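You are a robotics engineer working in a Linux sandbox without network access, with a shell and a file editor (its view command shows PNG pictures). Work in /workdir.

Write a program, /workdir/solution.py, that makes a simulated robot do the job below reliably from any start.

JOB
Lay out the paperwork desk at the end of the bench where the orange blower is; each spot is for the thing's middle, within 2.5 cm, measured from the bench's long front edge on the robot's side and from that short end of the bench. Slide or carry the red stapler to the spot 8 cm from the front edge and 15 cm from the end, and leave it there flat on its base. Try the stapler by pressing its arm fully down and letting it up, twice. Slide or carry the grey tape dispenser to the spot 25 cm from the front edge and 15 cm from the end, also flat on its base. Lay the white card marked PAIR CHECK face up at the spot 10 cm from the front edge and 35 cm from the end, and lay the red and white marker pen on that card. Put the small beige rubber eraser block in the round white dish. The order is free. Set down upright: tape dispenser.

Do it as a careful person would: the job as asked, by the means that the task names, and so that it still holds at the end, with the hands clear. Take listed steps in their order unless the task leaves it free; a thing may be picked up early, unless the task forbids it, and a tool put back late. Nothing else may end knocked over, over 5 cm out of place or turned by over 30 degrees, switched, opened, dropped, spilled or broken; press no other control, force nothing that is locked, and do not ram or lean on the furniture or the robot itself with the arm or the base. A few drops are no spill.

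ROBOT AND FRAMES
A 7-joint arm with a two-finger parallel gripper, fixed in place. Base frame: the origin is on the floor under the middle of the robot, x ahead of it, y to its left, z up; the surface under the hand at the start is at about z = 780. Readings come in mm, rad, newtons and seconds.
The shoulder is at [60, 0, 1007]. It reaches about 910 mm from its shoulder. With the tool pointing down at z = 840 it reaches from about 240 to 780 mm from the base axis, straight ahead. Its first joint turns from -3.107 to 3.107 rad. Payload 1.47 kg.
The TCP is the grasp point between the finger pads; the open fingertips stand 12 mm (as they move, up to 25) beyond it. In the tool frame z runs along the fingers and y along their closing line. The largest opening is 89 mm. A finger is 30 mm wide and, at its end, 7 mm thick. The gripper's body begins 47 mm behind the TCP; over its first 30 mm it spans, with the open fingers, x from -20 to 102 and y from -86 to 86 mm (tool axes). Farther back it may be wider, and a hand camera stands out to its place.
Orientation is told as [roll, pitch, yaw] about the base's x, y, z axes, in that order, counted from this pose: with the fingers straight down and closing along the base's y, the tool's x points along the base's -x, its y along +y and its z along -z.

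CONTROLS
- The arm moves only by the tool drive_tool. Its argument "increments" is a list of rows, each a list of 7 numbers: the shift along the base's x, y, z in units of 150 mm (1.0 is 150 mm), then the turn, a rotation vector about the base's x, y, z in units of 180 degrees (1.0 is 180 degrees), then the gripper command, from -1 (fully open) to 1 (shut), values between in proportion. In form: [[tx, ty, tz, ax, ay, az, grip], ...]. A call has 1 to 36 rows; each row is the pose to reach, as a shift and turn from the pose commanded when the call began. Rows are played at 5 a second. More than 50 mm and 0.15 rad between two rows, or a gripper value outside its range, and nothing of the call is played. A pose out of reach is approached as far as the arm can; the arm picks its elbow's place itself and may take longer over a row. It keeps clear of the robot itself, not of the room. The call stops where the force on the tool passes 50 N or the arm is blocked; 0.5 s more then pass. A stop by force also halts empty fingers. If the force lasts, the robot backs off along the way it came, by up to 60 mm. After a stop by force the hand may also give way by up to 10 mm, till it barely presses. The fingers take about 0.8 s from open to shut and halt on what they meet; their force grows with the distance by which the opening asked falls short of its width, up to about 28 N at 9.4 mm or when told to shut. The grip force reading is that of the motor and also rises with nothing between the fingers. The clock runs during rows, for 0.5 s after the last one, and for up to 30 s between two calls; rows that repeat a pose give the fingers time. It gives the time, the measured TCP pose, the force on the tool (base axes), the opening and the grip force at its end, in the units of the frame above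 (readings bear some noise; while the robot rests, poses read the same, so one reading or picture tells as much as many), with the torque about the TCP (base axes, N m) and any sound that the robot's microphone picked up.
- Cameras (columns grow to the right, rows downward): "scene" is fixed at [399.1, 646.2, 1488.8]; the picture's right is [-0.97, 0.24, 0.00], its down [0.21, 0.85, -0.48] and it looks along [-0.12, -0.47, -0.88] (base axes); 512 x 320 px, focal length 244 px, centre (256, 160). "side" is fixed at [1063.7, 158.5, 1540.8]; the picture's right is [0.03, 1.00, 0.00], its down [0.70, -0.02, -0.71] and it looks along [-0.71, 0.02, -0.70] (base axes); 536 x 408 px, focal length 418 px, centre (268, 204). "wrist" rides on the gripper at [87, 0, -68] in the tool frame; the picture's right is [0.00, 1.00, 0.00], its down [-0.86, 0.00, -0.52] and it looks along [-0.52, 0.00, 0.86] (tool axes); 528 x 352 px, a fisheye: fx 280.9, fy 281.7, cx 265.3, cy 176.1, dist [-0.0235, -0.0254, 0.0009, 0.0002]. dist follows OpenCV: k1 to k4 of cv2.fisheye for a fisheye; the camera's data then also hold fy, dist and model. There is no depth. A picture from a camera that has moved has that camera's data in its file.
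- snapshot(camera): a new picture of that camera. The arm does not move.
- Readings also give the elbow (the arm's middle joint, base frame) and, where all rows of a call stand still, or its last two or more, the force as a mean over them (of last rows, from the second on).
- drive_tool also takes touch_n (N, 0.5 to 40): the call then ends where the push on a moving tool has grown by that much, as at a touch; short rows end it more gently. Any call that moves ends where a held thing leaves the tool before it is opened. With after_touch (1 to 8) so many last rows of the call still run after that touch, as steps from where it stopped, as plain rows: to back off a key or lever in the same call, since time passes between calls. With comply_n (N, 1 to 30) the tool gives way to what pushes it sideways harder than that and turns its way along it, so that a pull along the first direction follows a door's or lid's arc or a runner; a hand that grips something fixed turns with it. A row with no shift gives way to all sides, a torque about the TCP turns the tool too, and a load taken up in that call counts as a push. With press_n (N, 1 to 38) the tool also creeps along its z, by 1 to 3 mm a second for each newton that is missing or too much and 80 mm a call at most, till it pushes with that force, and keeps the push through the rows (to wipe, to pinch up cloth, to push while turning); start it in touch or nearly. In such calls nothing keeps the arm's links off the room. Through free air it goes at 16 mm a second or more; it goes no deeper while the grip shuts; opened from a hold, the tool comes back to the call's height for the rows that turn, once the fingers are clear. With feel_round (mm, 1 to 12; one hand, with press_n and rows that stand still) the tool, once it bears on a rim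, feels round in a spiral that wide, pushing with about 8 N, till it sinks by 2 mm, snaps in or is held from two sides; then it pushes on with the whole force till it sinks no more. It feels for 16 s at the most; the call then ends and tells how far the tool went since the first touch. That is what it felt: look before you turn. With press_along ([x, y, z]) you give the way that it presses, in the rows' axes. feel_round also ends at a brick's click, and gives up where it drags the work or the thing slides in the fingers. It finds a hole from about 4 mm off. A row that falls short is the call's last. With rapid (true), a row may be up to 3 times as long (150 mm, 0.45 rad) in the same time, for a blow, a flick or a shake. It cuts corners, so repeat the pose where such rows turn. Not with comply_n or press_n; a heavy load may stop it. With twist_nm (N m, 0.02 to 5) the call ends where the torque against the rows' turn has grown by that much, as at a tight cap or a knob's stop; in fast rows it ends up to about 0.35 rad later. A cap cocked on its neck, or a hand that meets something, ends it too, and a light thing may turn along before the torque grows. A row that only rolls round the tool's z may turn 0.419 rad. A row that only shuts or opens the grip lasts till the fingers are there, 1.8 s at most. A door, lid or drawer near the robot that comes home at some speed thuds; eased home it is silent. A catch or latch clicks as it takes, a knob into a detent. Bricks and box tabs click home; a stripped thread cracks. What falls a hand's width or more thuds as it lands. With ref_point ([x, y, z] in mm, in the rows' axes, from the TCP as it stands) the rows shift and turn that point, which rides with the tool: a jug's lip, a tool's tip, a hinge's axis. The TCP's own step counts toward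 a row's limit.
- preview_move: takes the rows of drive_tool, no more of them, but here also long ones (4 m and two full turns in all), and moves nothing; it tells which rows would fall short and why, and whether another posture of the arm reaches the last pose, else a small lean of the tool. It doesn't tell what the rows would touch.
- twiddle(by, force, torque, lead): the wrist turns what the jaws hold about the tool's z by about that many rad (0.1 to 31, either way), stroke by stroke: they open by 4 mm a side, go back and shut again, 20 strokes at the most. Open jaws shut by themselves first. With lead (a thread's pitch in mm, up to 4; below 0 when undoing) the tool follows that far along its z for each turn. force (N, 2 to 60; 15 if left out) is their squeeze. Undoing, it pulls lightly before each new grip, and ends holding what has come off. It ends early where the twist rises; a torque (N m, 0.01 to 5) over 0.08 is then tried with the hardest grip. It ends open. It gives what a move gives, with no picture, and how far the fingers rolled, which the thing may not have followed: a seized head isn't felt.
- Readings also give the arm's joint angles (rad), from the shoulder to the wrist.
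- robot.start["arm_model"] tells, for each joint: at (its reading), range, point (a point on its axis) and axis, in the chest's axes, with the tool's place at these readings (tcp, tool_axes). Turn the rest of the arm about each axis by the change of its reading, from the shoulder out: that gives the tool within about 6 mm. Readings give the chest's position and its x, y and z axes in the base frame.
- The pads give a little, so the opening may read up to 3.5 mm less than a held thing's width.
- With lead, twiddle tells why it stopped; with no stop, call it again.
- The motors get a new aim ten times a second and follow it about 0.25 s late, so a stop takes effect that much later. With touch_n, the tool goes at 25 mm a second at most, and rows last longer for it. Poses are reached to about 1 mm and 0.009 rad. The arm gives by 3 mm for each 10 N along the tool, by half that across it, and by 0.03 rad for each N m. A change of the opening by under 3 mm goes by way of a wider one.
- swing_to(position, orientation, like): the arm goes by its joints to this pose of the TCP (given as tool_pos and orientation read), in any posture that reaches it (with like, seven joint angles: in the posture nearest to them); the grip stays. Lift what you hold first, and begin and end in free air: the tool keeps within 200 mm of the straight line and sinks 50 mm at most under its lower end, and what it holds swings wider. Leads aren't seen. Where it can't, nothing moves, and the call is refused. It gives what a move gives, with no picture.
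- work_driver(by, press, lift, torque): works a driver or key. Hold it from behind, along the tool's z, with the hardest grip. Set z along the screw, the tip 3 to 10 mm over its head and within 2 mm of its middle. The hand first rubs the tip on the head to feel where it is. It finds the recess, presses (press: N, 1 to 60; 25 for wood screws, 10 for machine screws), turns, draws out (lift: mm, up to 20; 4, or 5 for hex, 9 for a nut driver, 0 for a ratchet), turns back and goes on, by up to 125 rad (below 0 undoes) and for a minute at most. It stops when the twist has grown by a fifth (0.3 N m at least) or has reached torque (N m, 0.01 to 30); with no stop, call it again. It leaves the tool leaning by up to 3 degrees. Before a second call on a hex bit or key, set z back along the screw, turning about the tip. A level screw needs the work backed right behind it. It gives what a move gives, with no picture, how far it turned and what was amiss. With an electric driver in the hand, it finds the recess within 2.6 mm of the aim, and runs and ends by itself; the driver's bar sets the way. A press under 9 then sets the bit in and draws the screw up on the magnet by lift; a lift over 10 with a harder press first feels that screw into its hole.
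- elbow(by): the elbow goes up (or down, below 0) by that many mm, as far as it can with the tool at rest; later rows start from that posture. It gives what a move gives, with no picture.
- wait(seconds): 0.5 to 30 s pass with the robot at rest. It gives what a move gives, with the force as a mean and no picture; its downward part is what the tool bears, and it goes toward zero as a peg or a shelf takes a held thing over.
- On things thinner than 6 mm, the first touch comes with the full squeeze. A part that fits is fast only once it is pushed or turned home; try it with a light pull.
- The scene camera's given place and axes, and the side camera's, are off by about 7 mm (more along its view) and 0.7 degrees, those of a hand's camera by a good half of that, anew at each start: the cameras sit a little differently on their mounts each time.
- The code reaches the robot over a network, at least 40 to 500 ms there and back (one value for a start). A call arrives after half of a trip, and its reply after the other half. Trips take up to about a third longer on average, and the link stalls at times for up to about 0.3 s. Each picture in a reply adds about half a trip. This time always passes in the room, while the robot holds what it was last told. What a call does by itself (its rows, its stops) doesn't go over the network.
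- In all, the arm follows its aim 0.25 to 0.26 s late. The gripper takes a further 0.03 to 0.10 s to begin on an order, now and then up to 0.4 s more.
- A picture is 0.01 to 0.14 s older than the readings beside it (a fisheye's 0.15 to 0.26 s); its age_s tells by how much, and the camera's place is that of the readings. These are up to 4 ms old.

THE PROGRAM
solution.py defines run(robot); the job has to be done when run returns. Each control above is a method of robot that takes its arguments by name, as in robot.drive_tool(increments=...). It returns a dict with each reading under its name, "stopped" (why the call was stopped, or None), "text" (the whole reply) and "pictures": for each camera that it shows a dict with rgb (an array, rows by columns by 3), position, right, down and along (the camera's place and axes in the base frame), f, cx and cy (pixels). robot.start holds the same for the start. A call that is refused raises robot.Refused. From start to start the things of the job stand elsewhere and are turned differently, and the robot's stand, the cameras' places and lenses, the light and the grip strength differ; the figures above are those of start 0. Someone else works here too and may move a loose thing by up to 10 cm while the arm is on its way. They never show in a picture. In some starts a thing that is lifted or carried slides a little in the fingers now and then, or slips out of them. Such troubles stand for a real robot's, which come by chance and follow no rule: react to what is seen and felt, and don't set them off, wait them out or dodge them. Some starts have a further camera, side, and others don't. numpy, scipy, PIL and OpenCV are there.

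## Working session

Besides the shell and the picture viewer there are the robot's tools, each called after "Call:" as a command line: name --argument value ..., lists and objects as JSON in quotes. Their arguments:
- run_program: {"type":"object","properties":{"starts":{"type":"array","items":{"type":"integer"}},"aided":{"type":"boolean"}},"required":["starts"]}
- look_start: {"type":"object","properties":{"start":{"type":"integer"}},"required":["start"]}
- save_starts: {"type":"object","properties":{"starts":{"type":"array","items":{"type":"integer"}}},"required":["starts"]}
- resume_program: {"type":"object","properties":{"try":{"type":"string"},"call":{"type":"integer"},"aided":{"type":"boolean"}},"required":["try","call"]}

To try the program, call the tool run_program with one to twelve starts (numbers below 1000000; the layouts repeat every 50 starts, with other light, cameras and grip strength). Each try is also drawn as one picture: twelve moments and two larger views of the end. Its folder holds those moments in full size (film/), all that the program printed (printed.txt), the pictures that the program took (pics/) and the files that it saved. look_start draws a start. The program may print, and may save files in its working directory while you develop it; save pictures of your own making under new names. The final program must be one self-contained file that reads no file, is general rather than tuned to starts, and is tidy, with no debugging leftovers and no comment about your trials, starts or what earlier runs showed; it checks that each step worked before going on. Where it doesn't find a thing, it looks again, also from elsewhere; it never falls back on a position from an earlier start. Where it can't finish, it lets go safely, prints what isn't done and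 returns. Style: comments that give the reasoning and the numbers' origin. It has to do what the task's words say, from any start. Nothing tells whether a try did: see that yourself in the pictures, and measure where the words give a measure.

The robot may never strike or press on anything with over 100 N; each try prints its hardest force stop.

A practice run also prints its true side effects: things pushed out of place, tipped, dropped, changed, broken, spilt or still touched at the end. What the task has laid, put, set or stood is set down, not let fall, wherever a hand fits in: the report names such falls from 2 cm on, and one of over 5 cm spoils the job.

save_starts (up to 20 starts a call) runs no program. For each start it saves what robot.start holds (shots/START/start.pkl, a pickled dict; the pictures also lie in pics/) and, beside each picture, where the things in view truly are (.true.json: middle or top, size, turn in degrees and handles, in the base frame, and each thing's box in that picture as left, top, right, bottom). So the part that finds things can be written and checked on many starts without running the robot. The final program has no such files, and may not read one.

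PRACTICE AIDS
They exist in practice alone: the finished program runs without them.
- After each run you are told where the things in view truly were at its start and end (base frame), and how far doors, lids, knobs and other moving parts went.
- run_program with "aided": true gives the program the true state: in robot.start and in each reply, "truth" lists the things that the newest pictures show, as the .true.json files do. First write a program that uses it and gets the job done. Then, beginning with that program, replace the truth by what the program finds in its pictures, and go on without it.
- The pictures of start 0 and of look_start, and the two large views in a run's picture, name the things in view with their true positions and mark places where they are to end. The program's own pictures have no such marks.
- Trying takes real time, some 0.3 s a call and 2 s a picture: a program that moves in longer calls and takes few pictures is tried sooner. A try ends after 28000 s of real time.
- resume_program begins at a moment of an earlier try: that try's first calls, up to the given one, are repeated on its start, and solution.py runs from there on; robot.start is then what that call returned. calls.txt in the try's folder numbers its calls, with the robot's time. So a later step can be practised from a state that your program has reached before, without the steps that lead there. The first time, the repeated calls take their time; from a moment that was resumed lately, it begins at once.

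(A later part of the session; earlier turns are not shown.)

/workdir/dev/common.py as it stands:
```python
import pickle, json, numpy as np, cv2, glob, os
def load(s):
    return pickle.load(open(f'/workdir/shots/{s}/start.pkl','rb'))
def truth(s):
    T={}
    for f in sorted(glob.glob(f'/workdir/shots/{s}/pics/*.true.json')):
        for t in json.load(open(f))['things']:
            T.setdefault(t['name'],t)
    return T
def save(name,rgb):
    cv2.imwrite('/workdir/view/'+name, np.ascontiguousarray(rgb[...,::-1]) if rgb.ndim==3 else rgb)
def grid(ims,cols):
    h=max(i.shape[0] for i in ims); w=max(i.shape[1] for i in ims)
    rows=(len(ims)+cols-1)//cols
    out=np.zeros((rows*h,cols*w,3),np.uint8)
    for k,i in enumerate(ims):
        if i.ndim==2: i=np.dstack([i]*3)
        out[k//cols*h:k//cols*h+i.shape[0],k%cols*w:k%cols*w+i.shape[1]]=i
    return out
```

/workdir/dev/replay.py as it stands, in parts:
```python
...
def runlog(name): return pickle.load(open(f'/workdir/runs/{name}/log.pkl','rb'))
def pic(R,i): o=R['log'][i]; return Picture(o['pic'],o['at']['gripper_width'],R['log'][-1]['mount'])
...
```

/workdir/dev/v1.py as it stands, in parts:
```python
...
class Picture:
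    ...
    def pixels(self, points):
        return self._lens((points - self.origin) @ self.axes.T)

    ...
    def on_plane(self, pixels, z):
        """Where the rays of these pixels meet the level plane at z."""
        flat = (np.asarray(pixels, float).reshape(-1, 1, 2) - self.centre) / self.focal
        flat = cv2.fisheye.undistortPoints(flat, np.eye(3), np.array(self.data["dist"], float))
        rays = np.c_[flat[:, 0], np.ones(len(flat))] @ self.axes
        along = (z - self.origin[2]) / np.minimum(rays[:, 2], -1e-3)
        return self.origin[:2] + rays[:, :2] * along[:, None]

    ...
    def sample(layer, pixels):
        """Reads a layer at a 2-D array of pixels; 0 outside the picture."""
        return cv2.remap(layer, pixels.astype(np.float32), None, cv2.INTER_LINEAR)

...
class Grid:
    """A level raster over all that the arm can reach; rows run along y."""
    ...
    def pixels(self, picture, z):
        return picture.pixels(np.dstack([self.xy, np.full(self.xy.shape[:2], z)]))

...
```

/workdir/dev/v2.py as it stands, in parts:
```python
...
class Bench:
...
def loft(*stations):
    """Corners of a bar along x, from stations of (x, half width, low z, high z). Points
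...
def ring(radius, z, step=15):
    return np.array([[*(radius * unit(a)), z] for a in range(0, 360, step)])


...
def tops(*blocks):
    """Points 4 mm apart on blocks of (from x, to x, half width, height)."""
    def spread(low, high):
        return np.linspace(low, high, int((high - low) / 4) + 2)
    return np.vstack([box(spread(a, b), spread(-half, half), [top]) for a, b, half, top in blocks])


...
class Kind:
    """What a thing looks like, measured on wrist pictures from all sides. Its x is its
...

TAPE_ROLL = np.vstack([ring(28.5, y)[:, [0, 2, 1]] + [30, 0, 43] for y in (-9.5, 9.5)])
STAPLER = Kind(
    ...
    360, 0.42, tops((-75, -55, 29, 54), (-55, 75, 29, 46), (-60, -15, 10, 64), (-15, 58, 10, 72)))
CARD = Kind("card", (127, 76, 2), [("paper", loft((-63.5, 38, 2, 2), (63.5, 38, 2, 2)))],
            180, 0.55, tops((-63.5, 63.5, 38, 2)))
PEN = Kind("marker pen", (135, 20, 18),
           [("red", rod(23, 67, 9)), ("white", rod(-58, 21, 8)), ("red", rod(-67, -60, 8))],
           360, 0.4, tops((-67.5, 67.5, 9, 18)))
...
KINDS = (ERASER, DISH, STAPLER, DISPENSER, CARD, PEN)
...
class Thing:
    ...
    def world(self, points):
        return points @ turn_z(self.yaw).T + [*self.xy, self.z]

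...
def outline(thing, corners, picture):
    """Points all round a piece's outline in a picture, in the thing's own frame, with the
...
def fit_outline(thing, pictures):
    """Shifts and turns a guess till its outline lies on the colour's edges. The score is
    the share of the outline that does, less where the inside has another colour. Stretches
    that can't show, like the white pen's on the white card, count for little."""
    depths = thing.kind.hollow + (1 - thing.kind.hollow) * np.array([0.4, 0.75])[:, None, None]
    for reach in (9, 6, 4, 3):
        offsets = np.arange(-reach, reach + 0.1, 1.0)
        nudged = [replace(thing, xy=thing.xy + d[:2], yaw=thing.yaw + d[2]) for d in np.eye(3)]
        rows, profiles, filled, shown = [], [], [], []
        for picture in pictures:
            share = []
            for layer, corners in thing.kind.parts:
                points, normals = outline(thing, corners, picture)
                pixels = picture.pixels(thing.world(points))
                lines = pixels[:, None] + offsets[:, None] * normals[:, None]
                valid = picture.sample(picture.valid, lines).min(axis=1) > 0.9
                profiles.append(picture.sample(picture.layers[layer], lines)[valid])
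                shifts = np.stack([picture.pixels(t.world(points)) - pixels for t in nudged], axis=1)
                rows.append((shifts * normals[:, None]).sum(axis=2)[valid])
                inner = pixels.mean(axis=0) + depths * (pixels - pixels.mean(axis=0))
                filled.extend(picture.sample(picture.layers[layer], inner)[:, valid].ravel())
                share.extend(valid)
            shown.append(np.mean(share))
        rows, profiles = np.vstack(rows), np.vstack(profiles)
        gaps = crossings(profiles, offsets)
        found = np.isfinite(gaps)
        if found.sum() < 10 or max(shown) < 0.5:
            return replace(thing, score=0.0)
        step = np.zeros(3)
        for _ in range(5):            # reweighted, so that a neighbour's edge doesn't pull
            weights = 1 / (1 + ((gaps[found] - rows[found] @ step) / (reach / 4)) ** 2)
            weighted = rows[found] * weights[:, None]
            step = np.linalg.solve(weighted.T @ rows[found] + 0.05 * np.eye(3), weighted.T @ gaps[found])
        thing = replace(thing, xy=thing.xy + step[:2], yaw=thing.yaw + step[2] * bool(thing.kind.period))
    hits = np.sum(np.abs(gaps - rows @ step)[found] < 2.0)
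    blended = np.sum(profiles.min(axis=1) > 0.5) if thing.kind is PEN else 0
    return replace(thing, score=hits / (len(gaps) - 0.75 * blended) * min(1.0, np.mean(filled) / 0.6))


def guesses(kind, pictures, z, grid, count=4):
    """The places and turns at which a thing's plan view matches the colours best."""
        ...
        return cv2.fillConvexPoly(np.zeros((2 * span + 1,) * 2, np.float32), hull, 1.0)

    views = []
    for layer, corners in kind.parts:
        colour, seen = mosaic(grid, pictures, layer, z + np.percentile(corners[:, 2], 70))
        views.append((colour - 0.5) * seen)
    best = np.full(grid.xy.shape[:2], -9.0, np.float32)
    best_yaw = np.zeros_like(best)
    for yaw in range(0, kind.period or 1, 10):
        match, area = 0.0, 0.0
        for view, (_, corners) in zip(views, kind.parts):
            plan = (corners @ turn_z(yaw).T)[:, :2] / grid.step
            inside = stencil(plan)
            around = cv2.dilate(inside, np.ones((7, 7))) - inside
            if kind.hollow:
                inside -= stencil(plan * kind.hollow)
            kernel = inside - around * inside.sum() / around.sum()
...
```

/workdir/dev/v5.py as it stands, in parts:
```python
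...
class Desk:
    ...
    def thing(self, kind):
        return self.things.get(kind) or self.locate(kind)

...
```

```bash
cd /workdir; cat dev/v5.py
```

```text
from v4 import *
# ----------------------------------------------------------------------- job

# The spots asked for, as distances from the bench's end and from its front edge.
SPOTS = {STAPLER: (150, 80), DISPENSER: (150, 250), CARD: (350, 100)}
WEIGHTS = {STAPLER: 2.1, DISPENSER: 6.1}      # N, as the wrist feels them; the rest is light
DISH_FLOOR = 8.0
DISH_LEEWAY = 47.0                    # it may end 50 mm out of place; 3 mm for the measuring
ATTEMPTS = 6


def around(xy, radii, step=15):
    return np.array([xy + radius * unit(angle) for radius in radii
                     for angle in (range(0, 360, step) if radius else [0])])


class Desk:
    def __init__(self, robot):
        self.robot = robot
        self.arm = Arm(robot)
        self.mount = np.zeros(6)
        self.bench = self.clutter = self.dish_home = None
        self.things = {}
        self.presses = 0

    # -- looking

    def snapshot(self):
        return self.robot.snapshot(camera="wrist")["pictures"]["wrist"]

    def overviews(self):
        """Camera poses over the clutter's front, so that its faces are seen edge on, and
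        over the desk. They are turned and leant differently, which the calibration needs."""
        views = ((700, 270, 370, -125, 30), (480, 290, 370, -180, 15),
                 (170, 360, 420, -90, 30), (120, 120, 350, 0, 10))
        return [Pose.of_camera(self.bench.spot(u, v), self.bench.z + height,
                               heading(self.bench.along) + turn, tilt).untwisted()
                for u, v, height, turn, tilt in views]

    def survey(self):
        """Finds the bench, the camera's true seat, the clutter and the things."""
        self.arm.set_opening(FULL_OPENING)
        shots = []
        for bearing in (65, 30, -5, -40, 100):        # the last two only if need be
            pose = Pose.of_camera(480 * unit(bearing), BENCH_Z + 400, bearing - 180, 30)
            if not shots:
                self.arm.swing(pose)
            self.arm.follow([pose])
            shots.append(self.snapshot())
            if len(shots) >= 3:
                self.bench = rough_bench([Picture(s, FULL_OPENING, self.mount) for s in shots], BENCH_Z)
                if self.bench:
                    break
        else:
            raise Trouble("the bench's end with the blower isn't in sight")
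        for pose in self.overviews():
            self.arm.follow([pose])
            shots.append(self.snapshot())
        z = calibrate([Picture(s, FULL_OPENING, self.mount) for s in shots], self.mount)
        pictures = [Picture(s, FULL_OPENING, self.mount) for s in shots]
        self.bench = refine_bench(rough_bench(pictures, z) or self.bench, pictures)
        self.clutter = Clutter(self.bench, pictures)
        for kind in KINDS:
            self.note(find(kind, pictures, z, Grid(3.0)))

    def note(self, thing):
        """Keeps a new fit. A dish that has jumped was moved by someone else, and then
        belongs where they put it."""
        if thing is None:
            return
        if thing.kind is DISH:
            if self.dish_home is None:
                self.dish_home = thing.xy
            elif DISH in self.things and distance(thing.xy, self.things[DISH].xy) > 15:
                self.dish_home = self.dish_home + thing.xy - self.things[DISH].xy
        self.things[thing.kind] = thing
        self.clutter.exempt(thing)

    def look(self, wanted, held=None):
        """Takes a picture, seeks one thing in it and checks on the others in plain view.
        True if the wanted one was found."""
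        corners = held and held.world(box(*[(-size / 2 - 6, size / 2 + 6) for size in held.kind.size[:2]],
                                          (0, held.kind.size[2])))
        picture = Picture(self.snapshot(), self.arm.opening, self.mount, corners)
        self.clutter.carve(picture)
        z, found = self.bench.z, False
        for kind in KINDS:
            known = self.things.get(kind)
            if kind is wanted:
                middle, reach = picture.on_plane(picture.centre, z)[0], picture.origin[2] - z + 60
            elif known and picture.slant(known.xy, z) < 0.7 and not (held and held.kind is kind):
                middle, reach = known.xy, 180
            else:
                continue
            fit = find(kind, [picture], z, Grid(3.0, middle - reach, middle + reach),
                       [known] if known else [])
            if kind is wanted:
                found = fit is not None
                self.note(fit)
            elif fit and fit.score > kind.sure + 0.12:
                self.note(fit)
        return found

    def locate(self, kind):
        """Looks for a thing from here, then from over its last place, then from all over."""
        self.arm.set_opening(FULL_OPENING)
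        if self.look(kind):
            return self.things[kind]
        poses = self.overviews()
        if kind in self.things:
            xy = self.things[kind].xy
            poses = [Pose.of_camera(xy, self.bench.z + 300, heading(xy) - 180 + turn, 30)
                     for turn in (45, -45)] + poses
        for pose in poses:
            self.travel(pose)
            if self.look(kind):
                return self.things[kind]
        raise Trouble(f"the {kind.name} is nowhere to be seen")

    # -- keeping clear

    def obstacles(self, *ignored):
        """Points on all that stands up from the bench, save the ignored kinds."""
        return np.vstack([self.clutter.points()] + [
            thing.body() for kind, thing in self.things.items() if kind not in (CARD, *ignored)])

    def room(self, *ignored):
        """A function that gives the distance in plan from places to the nearest obstacle."""
        tree = cKDTree(self.obstacles(*ignored)[:, :2])
        return lambda xy: tree.query(xy)[0]

    def safe_level(self, xy, obstacles):
        """TCP height at which the hand, 105 mm in radius, can move 40 mm any way with its
        fingertips 25 mm over everything; no lower than is good for a look."""
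        near = obstacles[distance(obstacles[:, :2], xy) < 145, 2]
        return near.max(initial=self.bench.z + 110) + 50

    def hover(self, pose):
        return pose.backed_to(self.safe_level(pose.xyz[:2], self.obstacles()))

    def rise(self):
        pose = self.arm.pose
        hover = self.hover(pose)
        if hover.xyz[2] > pose.xyz[2] + 5:
            self.arm.follow([hover], step=25)

    def travel(self, pose):
        """Takes the empty hand to a pose over everything that is on the way."""
        self.rise()
        start, obstacles = self.arm.pose, self.obstacles()
        path = start.towards(pose, int(distance(start.xyz, pose.xyz) / 38) + 1)
        path = [p.raised(max(0, self.safe_level(p.xyz[:2], obstacles) - p.xyz[2])) for p in path]
        if not self.arm.follow(path):
            self.rise()

    def hand_cost(self, pose, grip, obstacles):
        near = obstacles[distance(obstacles[:, :2], pose.xyz[:2]) < 170]
        if pose.tilt:                 # a leaning hand can meet an obstacle's side as well
            near = np.vstack([near, near - np.outer(near[:, 2] - self.bench.z, [0, 0, 0.4])])
        return crowding(pose.clearance(near, hand_boxes(max(grip.opening, grip.width))))

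    def choose_grip(self, thing, grips):
        """The grip that is easiest for the arm and keeps the hand clearest."""
        obstacles = self.obstacles(thing.kind, *([ERASER] if thing.kind is DISH else []))
        level = self.safe_level(thing.xy, obstacles)
        options = []
        for grip in grips:
            pose = grip.pose(thing).untwisted()
            cost = grip.cost + max(pose.strain(), pose.backed_to(level).strain())
            cost += 3 * max(0, 3 - pose.clearance(thing.body(), PALM_BOXES))
            cost += abs(pose.yaw - self.arm.pose.yaw) / 120
            options.append((cost, pose, replace(grip, turn=pose.yaw - thing.yaw)))
        best_cost, best = np.inf, None
        for cost, pose, grip in sorted(options, key=lambda option: option[0]):
            if cost < best_cost:
                cost += self.hand_cost(pose, grip, obstacles)
                if cost < best_cost:
                    best_cost, best = cost, grip
        return best

    def free_place(self, thing):
        """The nearest place with room for the hand all round, off the desk's spots."""
        spots = [Thing(kind, self.bench.spot(*spot), heading(self.bench.along), self.bench.z)
                 for kind, spot in SPOTS.items() if kind is not thing.kind]
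        taken = spots + [card for card in [self.things.get(CARD)] if card]
        tree = cKDTree(np.vstack([self.obstacles(thing.kind)] + [t.body() for t in taken])[:, :2])
        places = around(thing.xy, range(0, 301, 15), 10)
        tip = unit(thing.yaw) * thing.kind.size[0] / 2
        short = np.maximum(0, 85 - self.room(thing.kind)(places))
        for part in (places - tip, places, places + tip):
            short += np.maximum(0, thing.kind.size[1] / 2 + 15 - tree.query(part)[0]) * 3
            short += np.maximum(0, 45 - self.bench.margins(part).min(axis=1)) * 3
        far = np.maximum(0, distance(places, SHOULDER[:2]) - 650)
        best = places[np.argmin(8 * short + 3 * far + distance(places, thing.xy))]
        return replace(thing, xy=best, z=self.bench.z)

    # -- handling

    def approach(self, kind, grips):
        """Hovers over a thing, seen afresh, and returns it with the grip to use."""
        thing = self.things.get(kind) or self.locate(kind)
        for _ in range(4):
            grip = self.choose_grip(thing, grips)
            hover = self.hover(grip.pose(thing))
            self.travel(hover)
            thing = self.locate(kind)
            grip = self.choose_grip(thing, grips)
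            pose, now = self.hover(grip.pose(thing)), self.arm.pose
            if distance(pose.xyz, now.xyz) < 45 and abs(pose.yaw - now.yaw) < 40:
                break
        self.arm.set_opening(grip.opening)
        self.travel(self.hover(grip.pose(thing)))
        return thing, grip

    def back_off(self, kind):
        self.rise()
        return self.locate(kind)

    def pick(self, thing, grip):
        """Feels its way down round a thing and grips it. True if the width is right."""
        if not self.arm.go(grip.pose(thing), step=5, touch_n=4):
            print(f"touched something on the way down to the {thing.kind.name}")
            return False
        self.arm.set_opening(0)
        if abs(self.arm.opening - grip.width) < 5:
            return True
        print(f"missed the {thing.kind.name}")
        self.arm.set_opening(grip.opening)
        return False

    def in_hand(self, thing, grip):
        """Where the held thing is now."""
        pose = self.arm.pose
        thing = replace(thing, yaw=pose.yaw - grip.turn)
        shift = pose.xyz - grip.pose(thing).xyz
        return replace(thing, xy=thing.xy + shift[:2], z=thing.z + shift[2])

    def carry(self, thing, grip, goal):
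        """Carries a thing 12 mm over whatever is under it, so that a slip does no harm."""
        route = plan_route(self.bench, self.obstacles(thing.kind), thing, goal, grip, toll=0.1)
        poses = [grip.pose(replace(thing, xy=xy, yaw=yaw, z=self.bench.z + lift + 12))
                 for xy, yaw, lift in route]
        return self.arm.follow(poses, step=20) and self.arm.go(poses[-1], step=20)

    def lower(self, grip, goal):
        """Lowers the held thing till its weight is taken. True if that was at the goal's level."""
        pose = grip.pose(goal)
        self.arm.follow([pose.raised(-5)], step=1.5, touch_n=WEIGHTS.get(goal.kind, 0) + 2)
        return self.arm.pose.xyz[2] < pose.xyz[2] + 9

    def choose_goal(self, thing, grip, goals):
        """Of goals that are as good for the job, the one that suits this grip best."""
        obstacles = self.obstacles(thing.kind, *([DISH] if thing.kind is ERASER else []))
        options = []
        for goal in goals:
            pose = grip.pose(goal).untwisted()
            goal = replace(goal, yaw=pose.yaw - grip.turn)
            options.append((pose.strain() + self.hand_cost(pose, grip, obstacles)
                            + abs(goal.yaw - thing.yaw) / 20, goal))
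        return min(options, key=lambda option: option[0])[1]

    def move(self, kind, goals=None, support=None):
        """One try at taking a thing to one of goals(), or else just to a free place. The
        support that it is to lie on or in is looked at once more before it is let down."""
        thing, grip = self.approach(kind, GRIPS[kind])
        if self.pick(thing, grip):
            def holding():
                return abs(self.arm.opening - grip.width) < 6

            delivered = False
            if goals and grip.firm:
                goal = self.choose_goal(thing, grip, goals())
                delivered = self.carry(thing, grip, goal)
                if delivered and support:
                    held = self.in_hand(thing, grip)
                    self.look(support, held)
                    goal = self.choose_goal(held, grip, goals())
                    if distance(goal.xy, held.xy) > 10 or abs(goal.yaw - held.yaw) > 20:
                        delivered = self.carry(held, grip, goal)
                delivered = delivered and self.lower(grip, goal)
            if holding() and not delivered:
                held = self.in_hand(thing, grip)
                goal = self.free_place(held)
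                self.carry(held, grip, goal)
                if holding():
                    goal = replace(self.in_hand(thing, grip), z=self.bench.z)
                    self.lower(grip, goal)
            held = self.in_hand(thing, grip)
            self.things[kind] = replace(held, z=goal.z)
            if holding():
                self.arm.set_opening(grip.width + 8)
            else:
                print(f"the {kind.name} slipped out of the fingers")
        self.back_off(kind)

    def drag_dish(self, xy):
        dish, grip = self.approach(DISH, GRIPS[DISH])
        # An eraser that leans inside may stop the fingers early; 8 mm under the rim will do.
        self.arm.go(grip.pose(dish), step=5, touch_n=3)
        short = self.arm.pose.xyz[2] - grip.pose(dish).xyz[2]
        if short < DISH.size[2] - 8 - grip.tips:
            self.arm.set_opening(grip.width)
            self.arm.go(grip.pose(replace(dish, xy=xy)).raised(short), step=4, touch_n=12)
            self.arm.set_opening(grip.opening)
        # This shift is the robot's own, so it must not be taken for someone else's.
        self.things.pop(DISH)
        if self.eraser_in_dish(dish):
            self.things[ERASER] = replace(self.things[ERASER], xy=self.arm.pose.xyz[:2])
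        self.back_off(DISH)

    def slide_card(self):
        """One stroke. The fingers creep over the card by a tenth to a quarter of the way, so
        strokes are kept to 105 mm; 12 N is enough for the pads to take it along."""
        card, grip = self.approach(CARD, GRIPS[CARD])
        goal = replace(card, xy=self.spot(CARD) + 0.1 * (self.spot(CARD) - card.xy).clip(-80, 80))
        route = plan_route(self.bench, self.obstacles(), card, goal, grip, toll=3)[:8]
        pose = grip.pose(card)
        if self.arm.go(pose.raised(8), step=5, touch_n=4):
            self.arm.follow([pose.raised(-4)], step=1.5, touch_n=3)
            level = self.arm.pose.xyz[2] - pose.xyz[2]
            self.arm.drive([[0.0] * 6] * 4, press_n=12)
            self.arm.follow([grip.pose(replace(card, xy=xy)).raised(level) for xy, _, _ in route[1:]],
                            step=10, press_n=12)
            self.things[CARD] = replace(card, xy=self.arm.pose.xyz[:2])
        self.back_off(CARD)

    def press_stapler(self):
        """The arm's spring takes 7 N over its 12 mm of travel, so 11 N at that depth means
        that it has come down on the base."""
        stapler, grip = self.approach(STAPLER, PRESSES)
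        top = grip.pose(stapler)
        while self.presses < 2 and self.arm.go(top.raised(8), step=5, touch_n=4):
            free = self.arm.push()
            self.arm.follow([top.raised(-13)], step=2)
            for _ in range(9):
                if self.arm.push() - free > 11:
                    break
                self.arm.drive([[0, 0, -1.5 / 150, 0, 0, 0]] * 3)
            depth = top.xyz[2] - self.arm.pose.xyz[2]
            pressed = self.arm.push() - free > 11 and 9 < depth < 19
            self.arm.follow([top.raised(10)], step=4)
            if not pressed:
                break
            self.presses += 1
        self.back_off(STAPLER)

    # -- laying out

    def spot(self, kind):
        return self.bench.spot(*SPOTS[kind])

    def thing(self, kind):
        return self.things.get(kind) or self.locate(kind)

    def dish_places(self, places, *ignored):
        """Cost of having the dish at each place: close to others or to the bench's edge."""
        gaps = self.room(DISH, ERASER, PEN, *ignored)(places) - 45
        edge = min(50, self.bench.margins(self.dish_home).min()) - self.bench.margins(places).min(axis=1)
        return crowding(gaps + 4) + 3 * np.maximum(0, edge)

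    def arrange(self, kind):
        """The pose at a thing's spot and the dish's last place that leave most to spare, of
        the spot's 25 mm, of the dish's 50 mm and between the two."""
        thing, dish = self.thing(kind), self.thing(DISH)
        places = np.vstack([dish.xy, around(self.dish_home, (12, 22, 30, 36, 41, 45))])
        away = distance(places, self.dish_home)
        dish_cost = (self.dish_places(places, kind) + away / 10 + np.maximum(0, away - 38)
                     + 100 * (away > DISH_LEEWAY) + 5 * (distance(places, dish.xy) > 0))
        room = self.room(kind, DISH, ERASER, PEN)
        rim = kind.body[np.abs(kind.body[:, 1]) == kind.size[1] / 2]
        options = []
        for xy, turn in product(around(self.spot(kind), (0, 7, 13, 17, 20), 20), range(-80, 91, 10)):
            goal = replace(thing, xy=xy, yaw=heading(self.bench.along) + turn, z=self.bench.z)
            off, gaps = distance(xy, self.spot(kind)), goal.gap(places) - 45
            costs = dish_cost + 0.5 * np.maximum(0, 16 - gaps) + 3 * np.maximum(0, 2 - gaps)
            cost = (costs.min() + off / 4 + max(0, off - 14) + abs(turn) / 25
                    + crowding(room(goal.world(rim)[:, :2]).min() - 8))
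            options.append((cost, goal, places[np.argmin(costs)]))
        return min(options, key=lambda option: option[0])[1:]

    def clear_pen_from(self, *places):
        if min(place.gap_to(self.thing(PEN)) for place in places) < 6:
            self.move(PEN)

    def set_out(self, kind):
        """One try at standing the stapler or the dispenser on its spot. Where the dish leaves
        no 12 mm for a finger beside it, the dish is first drawn aside."""
        goal, dish_xy = self.arrange(kind)
        dish = self.things[DISH]
        if goal.gap(dish.xy) - 45 < 12:
            places = around(dish_xy, range(0, 41, 4))
            aside = places[np.argmin(self.dish_places(places, kind) + distance(places, dish_xy) / 4
                                     + 2 * np.maximum(0, 45 + 16 - goal.gap(places)))]
            self.clear_pen_from(replace(dish, xy=aside))
            self.drag_dish(aside)
            if goal.gap(self.things[DISH].xy) - 45 < 9:
                return
        self.clear_pen_from(goal)
        self.move(kind, lambda: [goal, replace(goal, yaw=goal.yaw + 180)])

    def return_dish(self):
        places = around(self.dish_home, (0, 12, 22, 30, 34, 38, 41, 43, 45), 5)
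        gaps = np.min([self.thing(kind).gap(places) for kind in (STAPLER, DISPENSER)], axis=0) - 45
        self.drag_dish(places[np.argmin(self.dish_places(places, STAPLER, DISPENSER)
                                        + distance(places, self.dish_home) / 2
                                        + 2 * np.maximum(0, 3 - gaps))])

    def lay_card(self):
        card = self.thing(CARD)
        self.clear_pen_from(card, replace(card, xy=self.spot(CARD)))
        self.slide_card()

    def lay_pen(self):
        self.move(PEN, lambda: [replace(self.things[CARD], kind=PEN, z=self.bench.z + CARD.size[2],
                                        yaw=self.things[CARD].yaw + turn) for turn in (0, 180)], CARD)

    def put_eraser(self):
        self.thing(DISH)
        self.move(ERASER, lambda: [Thing(ERASER, self.things[DISH].xy, yaw, self.bench.z + DISH_FLOOR)
                                   for yaw in ALL_ROUND], DISH)

    # -- checking

    def off_spot(self, kind):
        return distance(self.thing(kind).xy, self.spot(kind))

    def eraser_in_dish(self, dish):
        """Within 15 mm of the middle it can't be lying across the 82 mm wide mouth."""
        return ERASER in self.things and distance(self.things[ERASER].xy, dish.xy) < 15

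    def steps(self):
        """(what is to be done, whether it is, one try at it, tries allowed). The eraser goes
        first and the card late, as that clears the others' spots and the card's way. Of the
        spots' 25 mm, 3 are kept for the measuring."""
        return [
            ("put the eraser in the dish", lambda: self.eraser_in_dish(self.thing(DISH)),
             self.put_eraser, ATTEMPTS),
            ("stand the stapler on its spot", lambda: self.off_spot(STAPLER) < 22,
             lambda: self.set_out(STAPLER), ATTEMPTS),
            ("press the stapler twice", lambda: self.presses >= 2, self.press_stapler, 3),
            ("stand the tape dispenser on its spot", lambda: self.off_spot(DISPENSER) < 22,
             lambda: self.set_out(DISPENSER), ATTEMPTS),
            ("draw the dish back to its place",
             lambda: distance(self.thing(DISH).xy, self.dish_home) < DISH_LEEWAY, self.return_dish, 3),
            ("lay the card on its spot",
             lambda: self.off_spot(CARD) < (20 if self.pen_on_card() else 10), self.lay_card, 14),
            ("lay the pen on the card", self.pen_on_card, self.lay_pen, ATTEMPTS),
        ]

    def pen_on_card(self):
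        return self.thing(CARD).gap(self.thing(PEN).xy) < -18

    def inspect(self):
        """Looks at each thing once more from straight above."""
        for kind in (PEN, CARD, STAPLER, DISPENSER, DISH, ERASER):
            xy = self.thing(kind).xy
            pose = Pose.of_camera(xy, self.bench.z + 300, heading(xy) - 180, 30)
            if distance(pose.xyz[:2], self.arm.pose.xyz[:2]) > 40:
                self.travel(pose)
            self.locate(kind)

    def lay_out(self):
        """Works through the steps, checks the whole desk, and mends what has gone amiss.
        Returns what isn't done."""
        self.survey()
        for _ in range(3):
            for name, done, attempt, tries in self.steps():
                for _ in range(tries):
                    if done():
                        break
                    print("about to", name)
                    attempt()
            self.inspect()
            undone = [name for name, done, _, _ in self.steps() if not done()]
            if not undone:
                break
        return undone


def run(robot):
    desk = Desk(robot)
    undone = desk.lay_out()
    print("not done: " + "; ".join(undone) if undone else "the desk is laid out")
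```

```bash
cd /workdir; cat dev/dbg.py; cat dev/build.py; cat dev/replay.py; cat dev/t7.py; cat dev/pic.py; cat dev/show.py; ls runs
```

```text
# ---- DEBUG (development only)
import pickle as _pk, time as _time
_NAMES = {'stapler': 'stapler', 'tape dispenser': 'tape dispenser', 'card': 'check card', 'marker pen': 'marker pen', 'eraser': 'crepe eraser', 'dish': 'dipping dish'}
_LOG = []; _T = {}; _D = []; _OUT = []; _T0 = {}
import builtins as _b
def print(*a): _OUT.append(' '.join(map(str, a)))
def _uv(xy): return np.round(_D[0].bench.margins(np.array(xy[:2]))).astype(int).tolist() if _D and _D[0].bench else None
class _Spy:
    def __init__(s, r): s.r = r; s.start = r.start; s.Refused = r.Refused; s.n = 0; s.last = r.start
    def __getattr__(s, name):
        f = getattr(s.r, name)
        def call(**k):
            o = f(**k); s.n += 1
            for t in o.get('truth') or []: _T[t['name']] = t; _T0.setdefault(t['name'], t)
            if name == 'snapshot':
                _LOG.append(dict(n=s.n, pic=o['pictures']['wrist'], at=s.last, truth=o.get('truth'), mount=_D[0].mount.copy(), things={k.name: (t.xy, t.yaw, t.z) for k, t in _D[0].things.items()}))
            elif 'tool_pos' in o:
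                s.last = o
                opt = {a: b for a, b in k.items() if a != 'increments'}
                print(f"      #{s.n} t{o['clock']:.0f} {name[:5]} r{len(k.get('increments', []))} uv{_uv(o['tool_pos'])} h{o['tool_pos'][2]-780:.1f} rpy{np.round(np.degrees(o['orientation'])).astype(int).tolist()} w{o['gripper_width']} F{o.get('mean force', o['force'])} j3 {o['joint angles'][2]:.1f}", opt if name[0] == 'd' and opt else '', ('TOUCH' if 'changed by as much' in (o['stopped'] or '') else 'STOP ' + o['stopped'][:110] if o['stopped'] else ''), o.get('heard') or '')
            return o
        return call
_note = Desk.note
def _note2(self, thing):
    if thing is not None:
        t = _T.get(_NAMES[thing.kind.name]); e = ''
        if t and 'centre' in t: e = f"err {np.round(thing.xy - t['centre'][:2], 1)} {wrap(thing.yaw - t['yaw'], thing.kind.period or 1):.0f} z{t['centre'][2]-780:.0f}"
        print(f"    fit[{len(_LOG)-1}] {thing.kind.name} {_uv(thing.xy)} yaw{wrap(thing.yaw):.0f} s{thing.score:.2f}", e)
    _note(self, thing)
Desk.note = _note2
def _wrap(name, show):
    f = getattr(Desk, name)
    def g(self, *a, **k):
        r = f(self, *a, **k); print('  ', name, show(self, a, r)); return r
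    setattr(Desk, name, g)
_wrap('approach', lambda s, a, r: (a[0].name, {k: (round(float(v), 1)) for k, v in vars(r[1]).items()}, 'clear', round(float(r[1].pose(r[0]).clearance(s.obstacles(a[0], ERASER if a[0] is DISH else None), hand_boxes(max(r[1].opening, r[1].width)))), 1)))
_wrap('arrange', lambda s, a, r: (_uv(r[0].xy), round(r[0].yaw), 'dish', _uv(r[1]), 'home', _uv(s.dish_home), 'gap', round(float(r[0].gap(r[1]) - 45))))
_wrap('free_place', lambda s, a, r: (r.kind.name, _uv(r.xy)))
_look = Desk.look
def _look2(self, wanted, held=None):
    r = _look(self, wanted, held)
    if not r: print(f'    NOT FOUND[{len(_LOG)-1}]', wanted.name)
    return r
Desk.look = _look2
_init = Desk.__init__
def _init2(self, robot): _init(self, robot); _D[:] = [self]
Desk.__init__ = _init2
_run = run
def run(robot):
    t0 = _time.process_time(); _LOG.clear(); _T.clear(); _D.clear(); _OUT.clear(); _T0.clear()
    try: _run(_Spy(robot))
    finally:
        d = _D[0]
        _pk.dump(dict(log=_LOG, bench=d.bench and vars(d.bench), home=d.dish_home), open('log.pkl', 'wb'))
        open('dbg.txt', 'w').write('\n'.join(_OUT))
        _b.print(' | '.join(l.strip().replace('about to ', '')[:26] for l in _OUT if l[0] != ' ' or 'NOT F' in l), '| STOPs', sum('STOP' in l for l in _OUT))
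        if 'bench end' in _T:
            U = unit(_T['bench end']['yaw']); V = unit(_T['bench end']['yaw'] + 90); C = _T['bench end']['top'][:2] - 240 * U - 170 * V
            c = lambda n, T=_T: np.array(T[n]['centre'][:2])
            _b.print('off:', [round(float(distance(c(_NAMES[k.name]), C + u * U + v * V))) for k, (u, v) in SPOTS.items()], 'pen', round(distance(c('marker pen'), c('check card'))), 'eraser', round(distance(c('crepe eraser'), c('dipping dish'))), 'dish', round(distance(c('dipping dish'), c('dipping dish', _T0))))
        _b.print('cpu', round(_time.process_time() - t0), 'pictures', len(_LOG))
import sys,re
parts=[re.sub(r'^from v\d import \*\n','\n\n',open(f'/workdir/dev/v{k}.py').read()) for k in range(1,6)]
s=''.join(parts)
if '--debug' in sys.argv: s+=open('/workdir/dev/dbg.py').read()
open('/workdir/solution.py','w').write(s); compile(s,'solution.py','exec'); print(len(s.splitlines()),'lines')
import pickle,glob
from common import *
from v5 import *
NAMES={STAPLER:'stapler',DISPENSER:'tape dispenser',CARD:'check card',PEN:'marker pen',ERASER:'crepe eraser',DISH:'dipping dish'}
def runlog(name): return pickle.load(open(f'/workdir/runs/{name}/log.pkl','rb'))
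def pic(R,i): o=R['log'][i]; return Picture(o['pic'],o['at']['gripper_width'],R['log'][-1]['mount'])
def desk(name,upto):
    R=runlog(name); L=R['log']
    class F: start=L[upto]['at']
    d=Desk(F); d.mount=L[-1]['mount']; d.bench=Bench(**R['bench']); d.clutter=Clutter(d.bench,[pic(R,i) for i in range(7)])
    for i in range(7,upto+2):
        if i<=upto: d.clutter.carve(pic(R,i))
        for k in KINDS:
            if k.name in L[i]['things']: d.things[k]=Thing(k,*L[i]['things'][k.name]); d.clutter.exempt(d.things[k])
    d.dish_home=R['home']; return d
from replay import *
import sys,v2
from multiprocessing import Pool
def one(name):
    R=runlog(name); z=R['bench']['z']; B=Bench(**R['bench']); out=[]
    for i,o in enumerate(R['log']):
        if i<7 or i%STEP or o['at']['gripper_width']<80 or not o['truth']: continue
        p=pic(R,i); T={t['name']:t for t in o['truth']}
        for K in kinds:
            t=T.get(NAMES[K]); mid=p.on_plane(p.centre,z)[0]; r=p.origin[2]-z+60; g=Grid(3.0,mid-r,mid+r)
            fits=[fit_outline(q,[p]) for q in guesses(K,[p],z,g)]
            fits=[f for f in fits if B.margins(f.xy).min()>0]
            c=np.array(t['centre'][:2]) if t else np.array([1e4,1e4])
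            good=max([f for f in fits if distance(f.xy,c)<12],key=lambda f:f.score,default=None)
            bad=max([f.score for f in fits if distance(f.xy,c)>(90 if max(K.size)>100 else 40)]+[0]) if t or p.slant(c,z)>0 else 0
            th=Thing(K,c,t['yaw'] if t else 0,z); vis=p.sample(p.valid,p.pixels(th.body())[None]).mean()
            out.append((K.name,name,i,bool(t and p.slant(c,z)<0.7 and vis>0.9),good.score if good else 0,distance(good.xy,c) if good else 0,bad,bool(t)))
    return out
STEP=int(sys.argv[2]); kinds=[K for K in KINDS if len(sys.argv)<4 or K.name in sys.argv[3:]]
with Pool(2) as P: O=sum(P.map(one,[d.split('/')[-2] for d in sorted(glob.glob(f'/workdir/runs/{sys.argv[1]}/log.pkl'))]),[])
for K in kinds:
    o=[x for x in O if x[0]==K.name]; v=sorted([x for x in o if x[3]],key=lambda x:x[4]); b=sorted(o,key=lambda x:-x[6])
    print(K.name,K.sure,'n',len(v),'score pct',np.percentile([x[4] for x in v],[0,5,20,50]).round(2),'err',np.percentile([x[5] for x in v],[50,95,100]).round(1),'\n  worst',[(x[1][4:],x[2],round(x[4],2)) for x in v[:4]],'\n  false',[(x[1][4:],x[2],round(x[6],2),x[7]) for x in b[:4]])
import sys,pickle,glob
from common import *
from v5 import *
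def runlog(name): return pickle.load(open(glob.glob(f'/workdir/runs/{name}')[0]+'/log.pkl','rb'))
def draw(o,things=None):
    p=Picture(o['pic'],o['at']['gripper_width'],o['mount']); r=o['pic']['rgb'].copy()
    return r,p
if __name__=='__main__':
    ims=[]
    for a in sys.argv[1:]:
        if '_' in a: L=runlog(a)['log']; continue
        r,p=draw(L[int(a)]); cv2.putText(r,a,(5,20),0,.6,(255,255,0)); ims.append(r)
    save('a.png',grid(ims,min(3,len(ims))))
from replay import *
import sys
def crop(name,i,K,layers,S=3,h=50):
    R=runlog(name); p=pic(R,i); t={t['name']:t for t in R['log'][i]['truth']}[NAMES[K]]
    th=Thing(K,np.array(t['centre'][:2]),t['yaw'],R['bench']['z'])
    c=p.pixels(th.world(np.array([[0,0,K.size[2]/2]])))[0]
    S=130/np.abs(p.pixels(th.body())-c).max()
    M=np.array([[S,0,150-S*c[0]],[0,S,150-S*c[1]]]); W=lambda im:cv2.warpAffine(im,M,(300,300))
    a=W(p.data['rgb']); b=W((np.dstack([p.layers[l] for l in layers])*255).astype(np.uint8))
    for l,cs in K.parts:
        pts,_=outline(th,cs,p); q=(p.pixels(th.world(pts))@M[:,:2].T+M[:,2]).astype(np.int32)
        cv2.polylines(b,[q],True,(255,255,255) if l!='white' else (255,0,0),1)
    f=fit_outline(th,[p]); g=fit_outline(replace(th,yaw=th.yaw+180),[p])
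    cv2.putText(a,f'{f.score:.2f} {distance(f.xy,th.xy):.0f} flip {g.score:.2f} {distance(g.xy,th.xy):.0f}',(2,15),0,.5,(255,255,0))
    return np.vstack([a,b])
if __name__=='__main__':
    D=('tape','grey','white')
    save('a.png',np.hstack([crop('010_start19',10,DISPENSER,D),crop('010_start21',62,DISPENSER,D),crop('010_start21',92,DISPENSER,D),crop('010_start14',42,DISH,D),crop('010_start19',22,DISH,D)]))
003_start0
004_start0
005_start14
006_start0
007_start0
008_start104
008_start11
008_start119
008_start162
008_start17
008_start20
008_start214
008_start51
008_start65
008_start7
008_start71
008_start9
009_start0
010_start11
010_start14
010_start17
010_start19
010_start20
010_start21
011_start0
012_start0
```

```bash
cd /workdir/dev; python - <<'E'
s=open('v2.py').read()
a=s.index('TAPE_ROLL ='); b=s.index('CARD = Kind')
s=s[:a]+'''TAPE_ROLL = np.vstack([ring(28.5, y)[:, [0, 2, 1]] + [28, 0, 43] for y in (-8, 8)])
STAPLER = Kind(
    "stapler", (150, 38, 57),
    [("red", loft((-67, 9, 53, 55), (-62, 14.5, 50, 56), (-45, 17, 47, 56), (0, 17.5, 39, 50.5),
                  (44, 17, 30.5, 43), (67, 15, 27, 39), (72.5, 10, 31, 37)))],
    360, 0.55, tops((-75, 0, 19, 57), (0, 75, 19, 50)))
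DISPENSER = Kind(
    "tape dispenser", (150, 58, 72),
    [("tape", TAPE_ROLL[TAPE_ROLL[:, 2] > 29]),
     ("tape", loft((-63, 8, 59, 59), (0, 8, 66, 66))),
     ("grey", loft((-73, 28, 19, 56), (-58, 27, 19, 56), (30, 27, 19, 52), (72, 28, 9, 28)))],
    360, 0.42, tops((-75, -55, 29, 54), (-55, 75, 29, 46), (-60, -15, 10, 64), (-15, 58, 10, 72)))
'''+s[b:]
open('v2.py','w').write(s)
E
time python t7.py '010*' 2
```

```text
eraser 0.5 n 57 score pct [0.75 0.87 0.93 0.95] err [2.1 4.6 7.1] 
  worst [('start19', 12, np.float64(0.75)), ('start21', 104, np.float64(0.81)), ('start11', 38, np.float64(0.87)), ('start17', 26, np.float64(0.87))] 
  false [('start11', 38, np.float64(0.56), True), ('start11', 10, np.float64(0.5), True), ('start19', 32, np.float64(0.49), True), ('start21', 26, np.float64(0.48), True)]
dish 0.56 n 51 score pct [0.55 0.72 0.85 0.98] err [0.9 2.1 2.9] 
  worst [('start11', 38, np.float64(0.55)), ('start19', 28, np.float64(0.68)), ('start19', 12, np.float64(0.71)), ('start19', 14, np.float64(0.73))] 
  false [('start11', 24, np.float64(0.71), False), ('start11', 14, np.float64(0.52), True), ('start17', 18, np.float64(0.48), False), ('start14', 28, np.float64(0.47), True)]
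stapler 0.55 n 60 score pct [0.91 0.92 0.94 0.97] err [0.9 1.8 2. ] 
  worst [('start21', 64, np.float64(0.91)), ('start21', 88, np.float64(0.91)), ('start21', 94, np.float64(0.91)), ('start21', 58, np.float64(0.92))] 
  false [('start21', 38, np.float64(0.15), True), ('start14', 40, np.float64(0.1), True), ('start11', 10, 0, True), ('start11', 12, 0, True)]
tape dispenser 0.42 n 64 score pct [0.56 0.6  0.65 0.7 ] err [1.3 2.3 9.1] 
  worst [('start14', 58, np.float64(0.56)), ('start19', 56, np.float64(0.58)), ('start14', 34, np.float64(0.59)), ('start14', 38, np.float64(0.6))] 
  false [('start19', 24, np.float64(0.45), True), ('start19', 40, np.float64(0.4), True), ('start14', 16, np.float64(0.38), True), ('start17', 18, np.float64(0.32), True)]
card 0.55 n 45 score pct [0.87 0.89 0.94 0.99] err [0.7 1.5 1.7] 
  worst [('start11', 36, np.float64(0.87)), ('start20', 42, np.float64(0.89)), ('start14', 52, np.float64(0.89)), ('start17', 50, np.float64(0.89))] 
  false [('start11', 10, np.float64(0.55), True), ('start21', 54, np.float64(0.53), True), ('start21', 10, np.float64(0.53), True), ('start19', 56, np.float64(0.53), True)]
marker pen 0.4 n 26 score pct [0.53 0.63 0.73 0.79] err [1.4 3.2 7. ] 
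  worst [('start19', 50, np.float64(0.53)), ('start20', 42, np.float64(0.62)), ('start19', 52, np.float64(0.63)), ('start21', 48, np.float64(0.69))] 
  false [('start20', 32, np.float64(0.59), True), ('start14', 12, np.float64(0.53), True), ('start21', 28, np.float64(0.52), True), ('start20', 26, np.float64(0.52), True)]
real	1m14.676s
user	1m54.169s
sys	0m0.192s
```

```bash
cd /workdir/dev; cat > t9.py <<'E'
from replay import *
import sys
def show(name,i,K):
    R=runlog(name); z=R['bench']['z']; B=Bench(**R['bench']); p=pic(R,i); mid=p.on_plane(p.centre,z)[0]; r=p.origin[2]-z+60
    fits=[fit_outline(q,[p]) for q in guesses(K,[p],z,Grid(3.0,mid-r,mid+r))]
    im=p.data['rgb'].copy()
    for f in sorted(fits,key=lambda f:f.score)[-3:]:
        if f.score<0.3: continue
        for l,cs in K.parts:
            pts,_=outline(f,cs,p); q=p.pixels(f.world(pts)).astype(np.int32); cv2.polylines(im,[q],True,(0,255,0),1)
        cv2.putText(im,f'{f.score:.2f}',tuple(map(int,q[0])),0,.5,(255,255,0))
    cv2.putText(im,f'{name} {i} {K.name}',(5,15),0,.5,(255,255,0))
    return im
if __name__=='__main__':
    KK={K.name.split()[-1]:K for K in KINDS}; a=sys.argv[1:]
    save('a.png',grid([show(a[k],int(a[k+1]),KK[a[k+2]]) for k in range(0,len(a),3)],3))
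E
python t9.py 010_start11 24 dish 010_start11 38 dish 010_start20 32 pen 010_start14 12 pen 010_start19 50 pen 010_start19 24 dispenser
```

```text
(no output)
```

View /workdir/view/a.png

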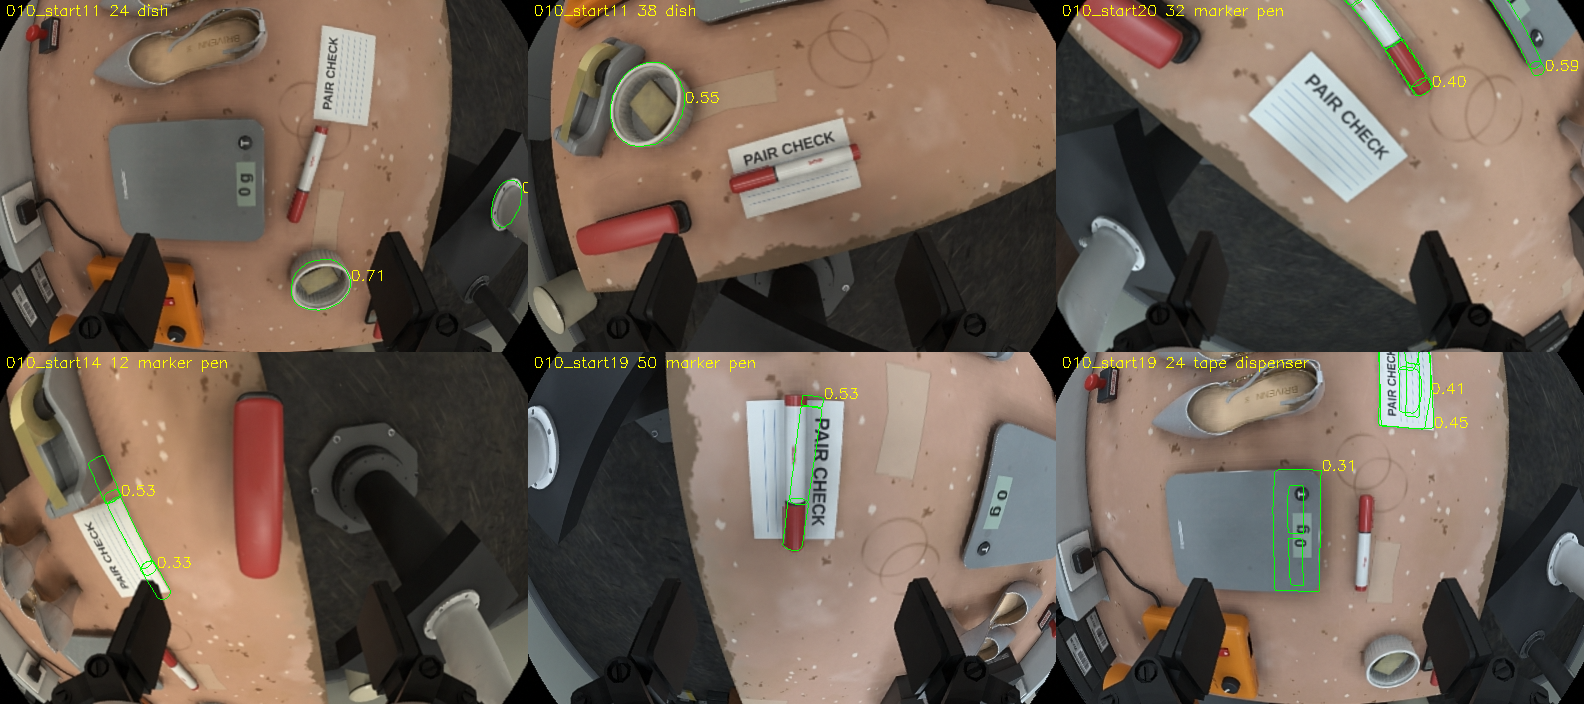

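```bash
cd /workdir/dev; python - <<'E'
s=open('v2.py').read()
s=s.replace('''        rows, profiles, filled, shown = [], [], [], []
''','''        rows, profiles, shown = [], [], []
        filled = {layer: [0.0] for layer, _ in thing.kind.parts}
''')
s=s.replace("filled.extend(picture.sample(picture.layers[layer], inner)[:, valid].ravel())","filled[layer].extend(picture.sample(picture.layers[layer], inner)[:, valid].ravel())")
s=s.replace('''    return replace(thing, score=hits / (len(gaps) - 0.75 * blended) * min(1.0, np.mean(filled) / 0.6))''','''    fill = min(0.6, *map(np.mean, filled.values())) / 0.6
    return replace(thing, score=fill * hits / (len(gaps) - 0.75 * blended))''')
s=s.replace("for yaw in range(0, kind.period or 1, 10):","for yaw in range(0, kind.period or 1, 6 if kind is PEN else 10):")
open('v2.py','w').write(s)
s=open('t7.py').read()
s=s.replace("round(x[4],2)","round(float(x[4]),2)").replace("round(x[6],2),x[7]","round(float(x[6]),2),x[7]")
open('t7.py','w').write(s)
E
time python t7.py '010*' 1 'marker pen' 'tape dispenser' eraser dish
```

```text
eraser 0.5 n 121 score pct [0.69 0.81 0.92 0.95] err [1.7 4.7 7.1] 
  worst [('start19', 11, 0.69), ('start11', 7, 0.74), ('start19', 12, 0.75), ('start19', 13, 0.75)] 
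  false [('start11', 23, 0.65, True), ('start11', 39, 0.57, True), ('start11', 37, 0.56, True), ('start11', 38, 0.56, True)]
dish 0.56 n 104 score pct [0.55 0.7  0.84 0.98] err [0.9 2.2 3. ] 
  worst [('start11', 38, 0.55), ('start11', 37, 0.57), ('start20', 23, 0.66), ('start19', 28, 0.68)] 
  false [('start11', 24, 0.71, False), ('start21', 107, 0.68, False), ('start14', 41, 0.64, False), ('start11', 25, 0.61, True)]
tape dispenser 0.42 n 129 score pct [0.   0.46 0.61 0.69] err [ 1.4  2.5 11. ] 
  worst [('start14', 37, 0.0), ('start19', 31, 0.0), ('start19', 33, 0.0), ('start21', 103, 0.0)] 
  false [('start19', 27, 0.1, True), ('start20', 27, 0.07, True), ('start14', 27, 0.02, True), ('start11', 25, 0.02, True)]
marker pen 0.4 n 46 score pct [0.54 0.62 0.74 0.79] err [1.3 1.8 7. ] 
  worst [('start19', 50, 0.54), ('start19', 53, 0.61), ('start14', 55, 0.62), ('start20', 42, 0.62)] 
  false [('start14', 40, 0.58, True), ('start11', 23, 0.58, True), ('start14', 25, 0.51, True), ('start11', 10, 0.41, True)]
real	2m39.804s
user	4m11.537s
sys	0m0.326s
```

```bash
cd /workdir/dev; python t9.py 010_start14 37 dispenser 010_start19 31 dispenser 010_start21 103 dispenser 010_start14 40 pen 010_start11 23 pen 010_start11 23 eraser 010_start11 25 dish 010_start11 39 eraser 010_start14 25 pen
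```

```text
(no output)
```

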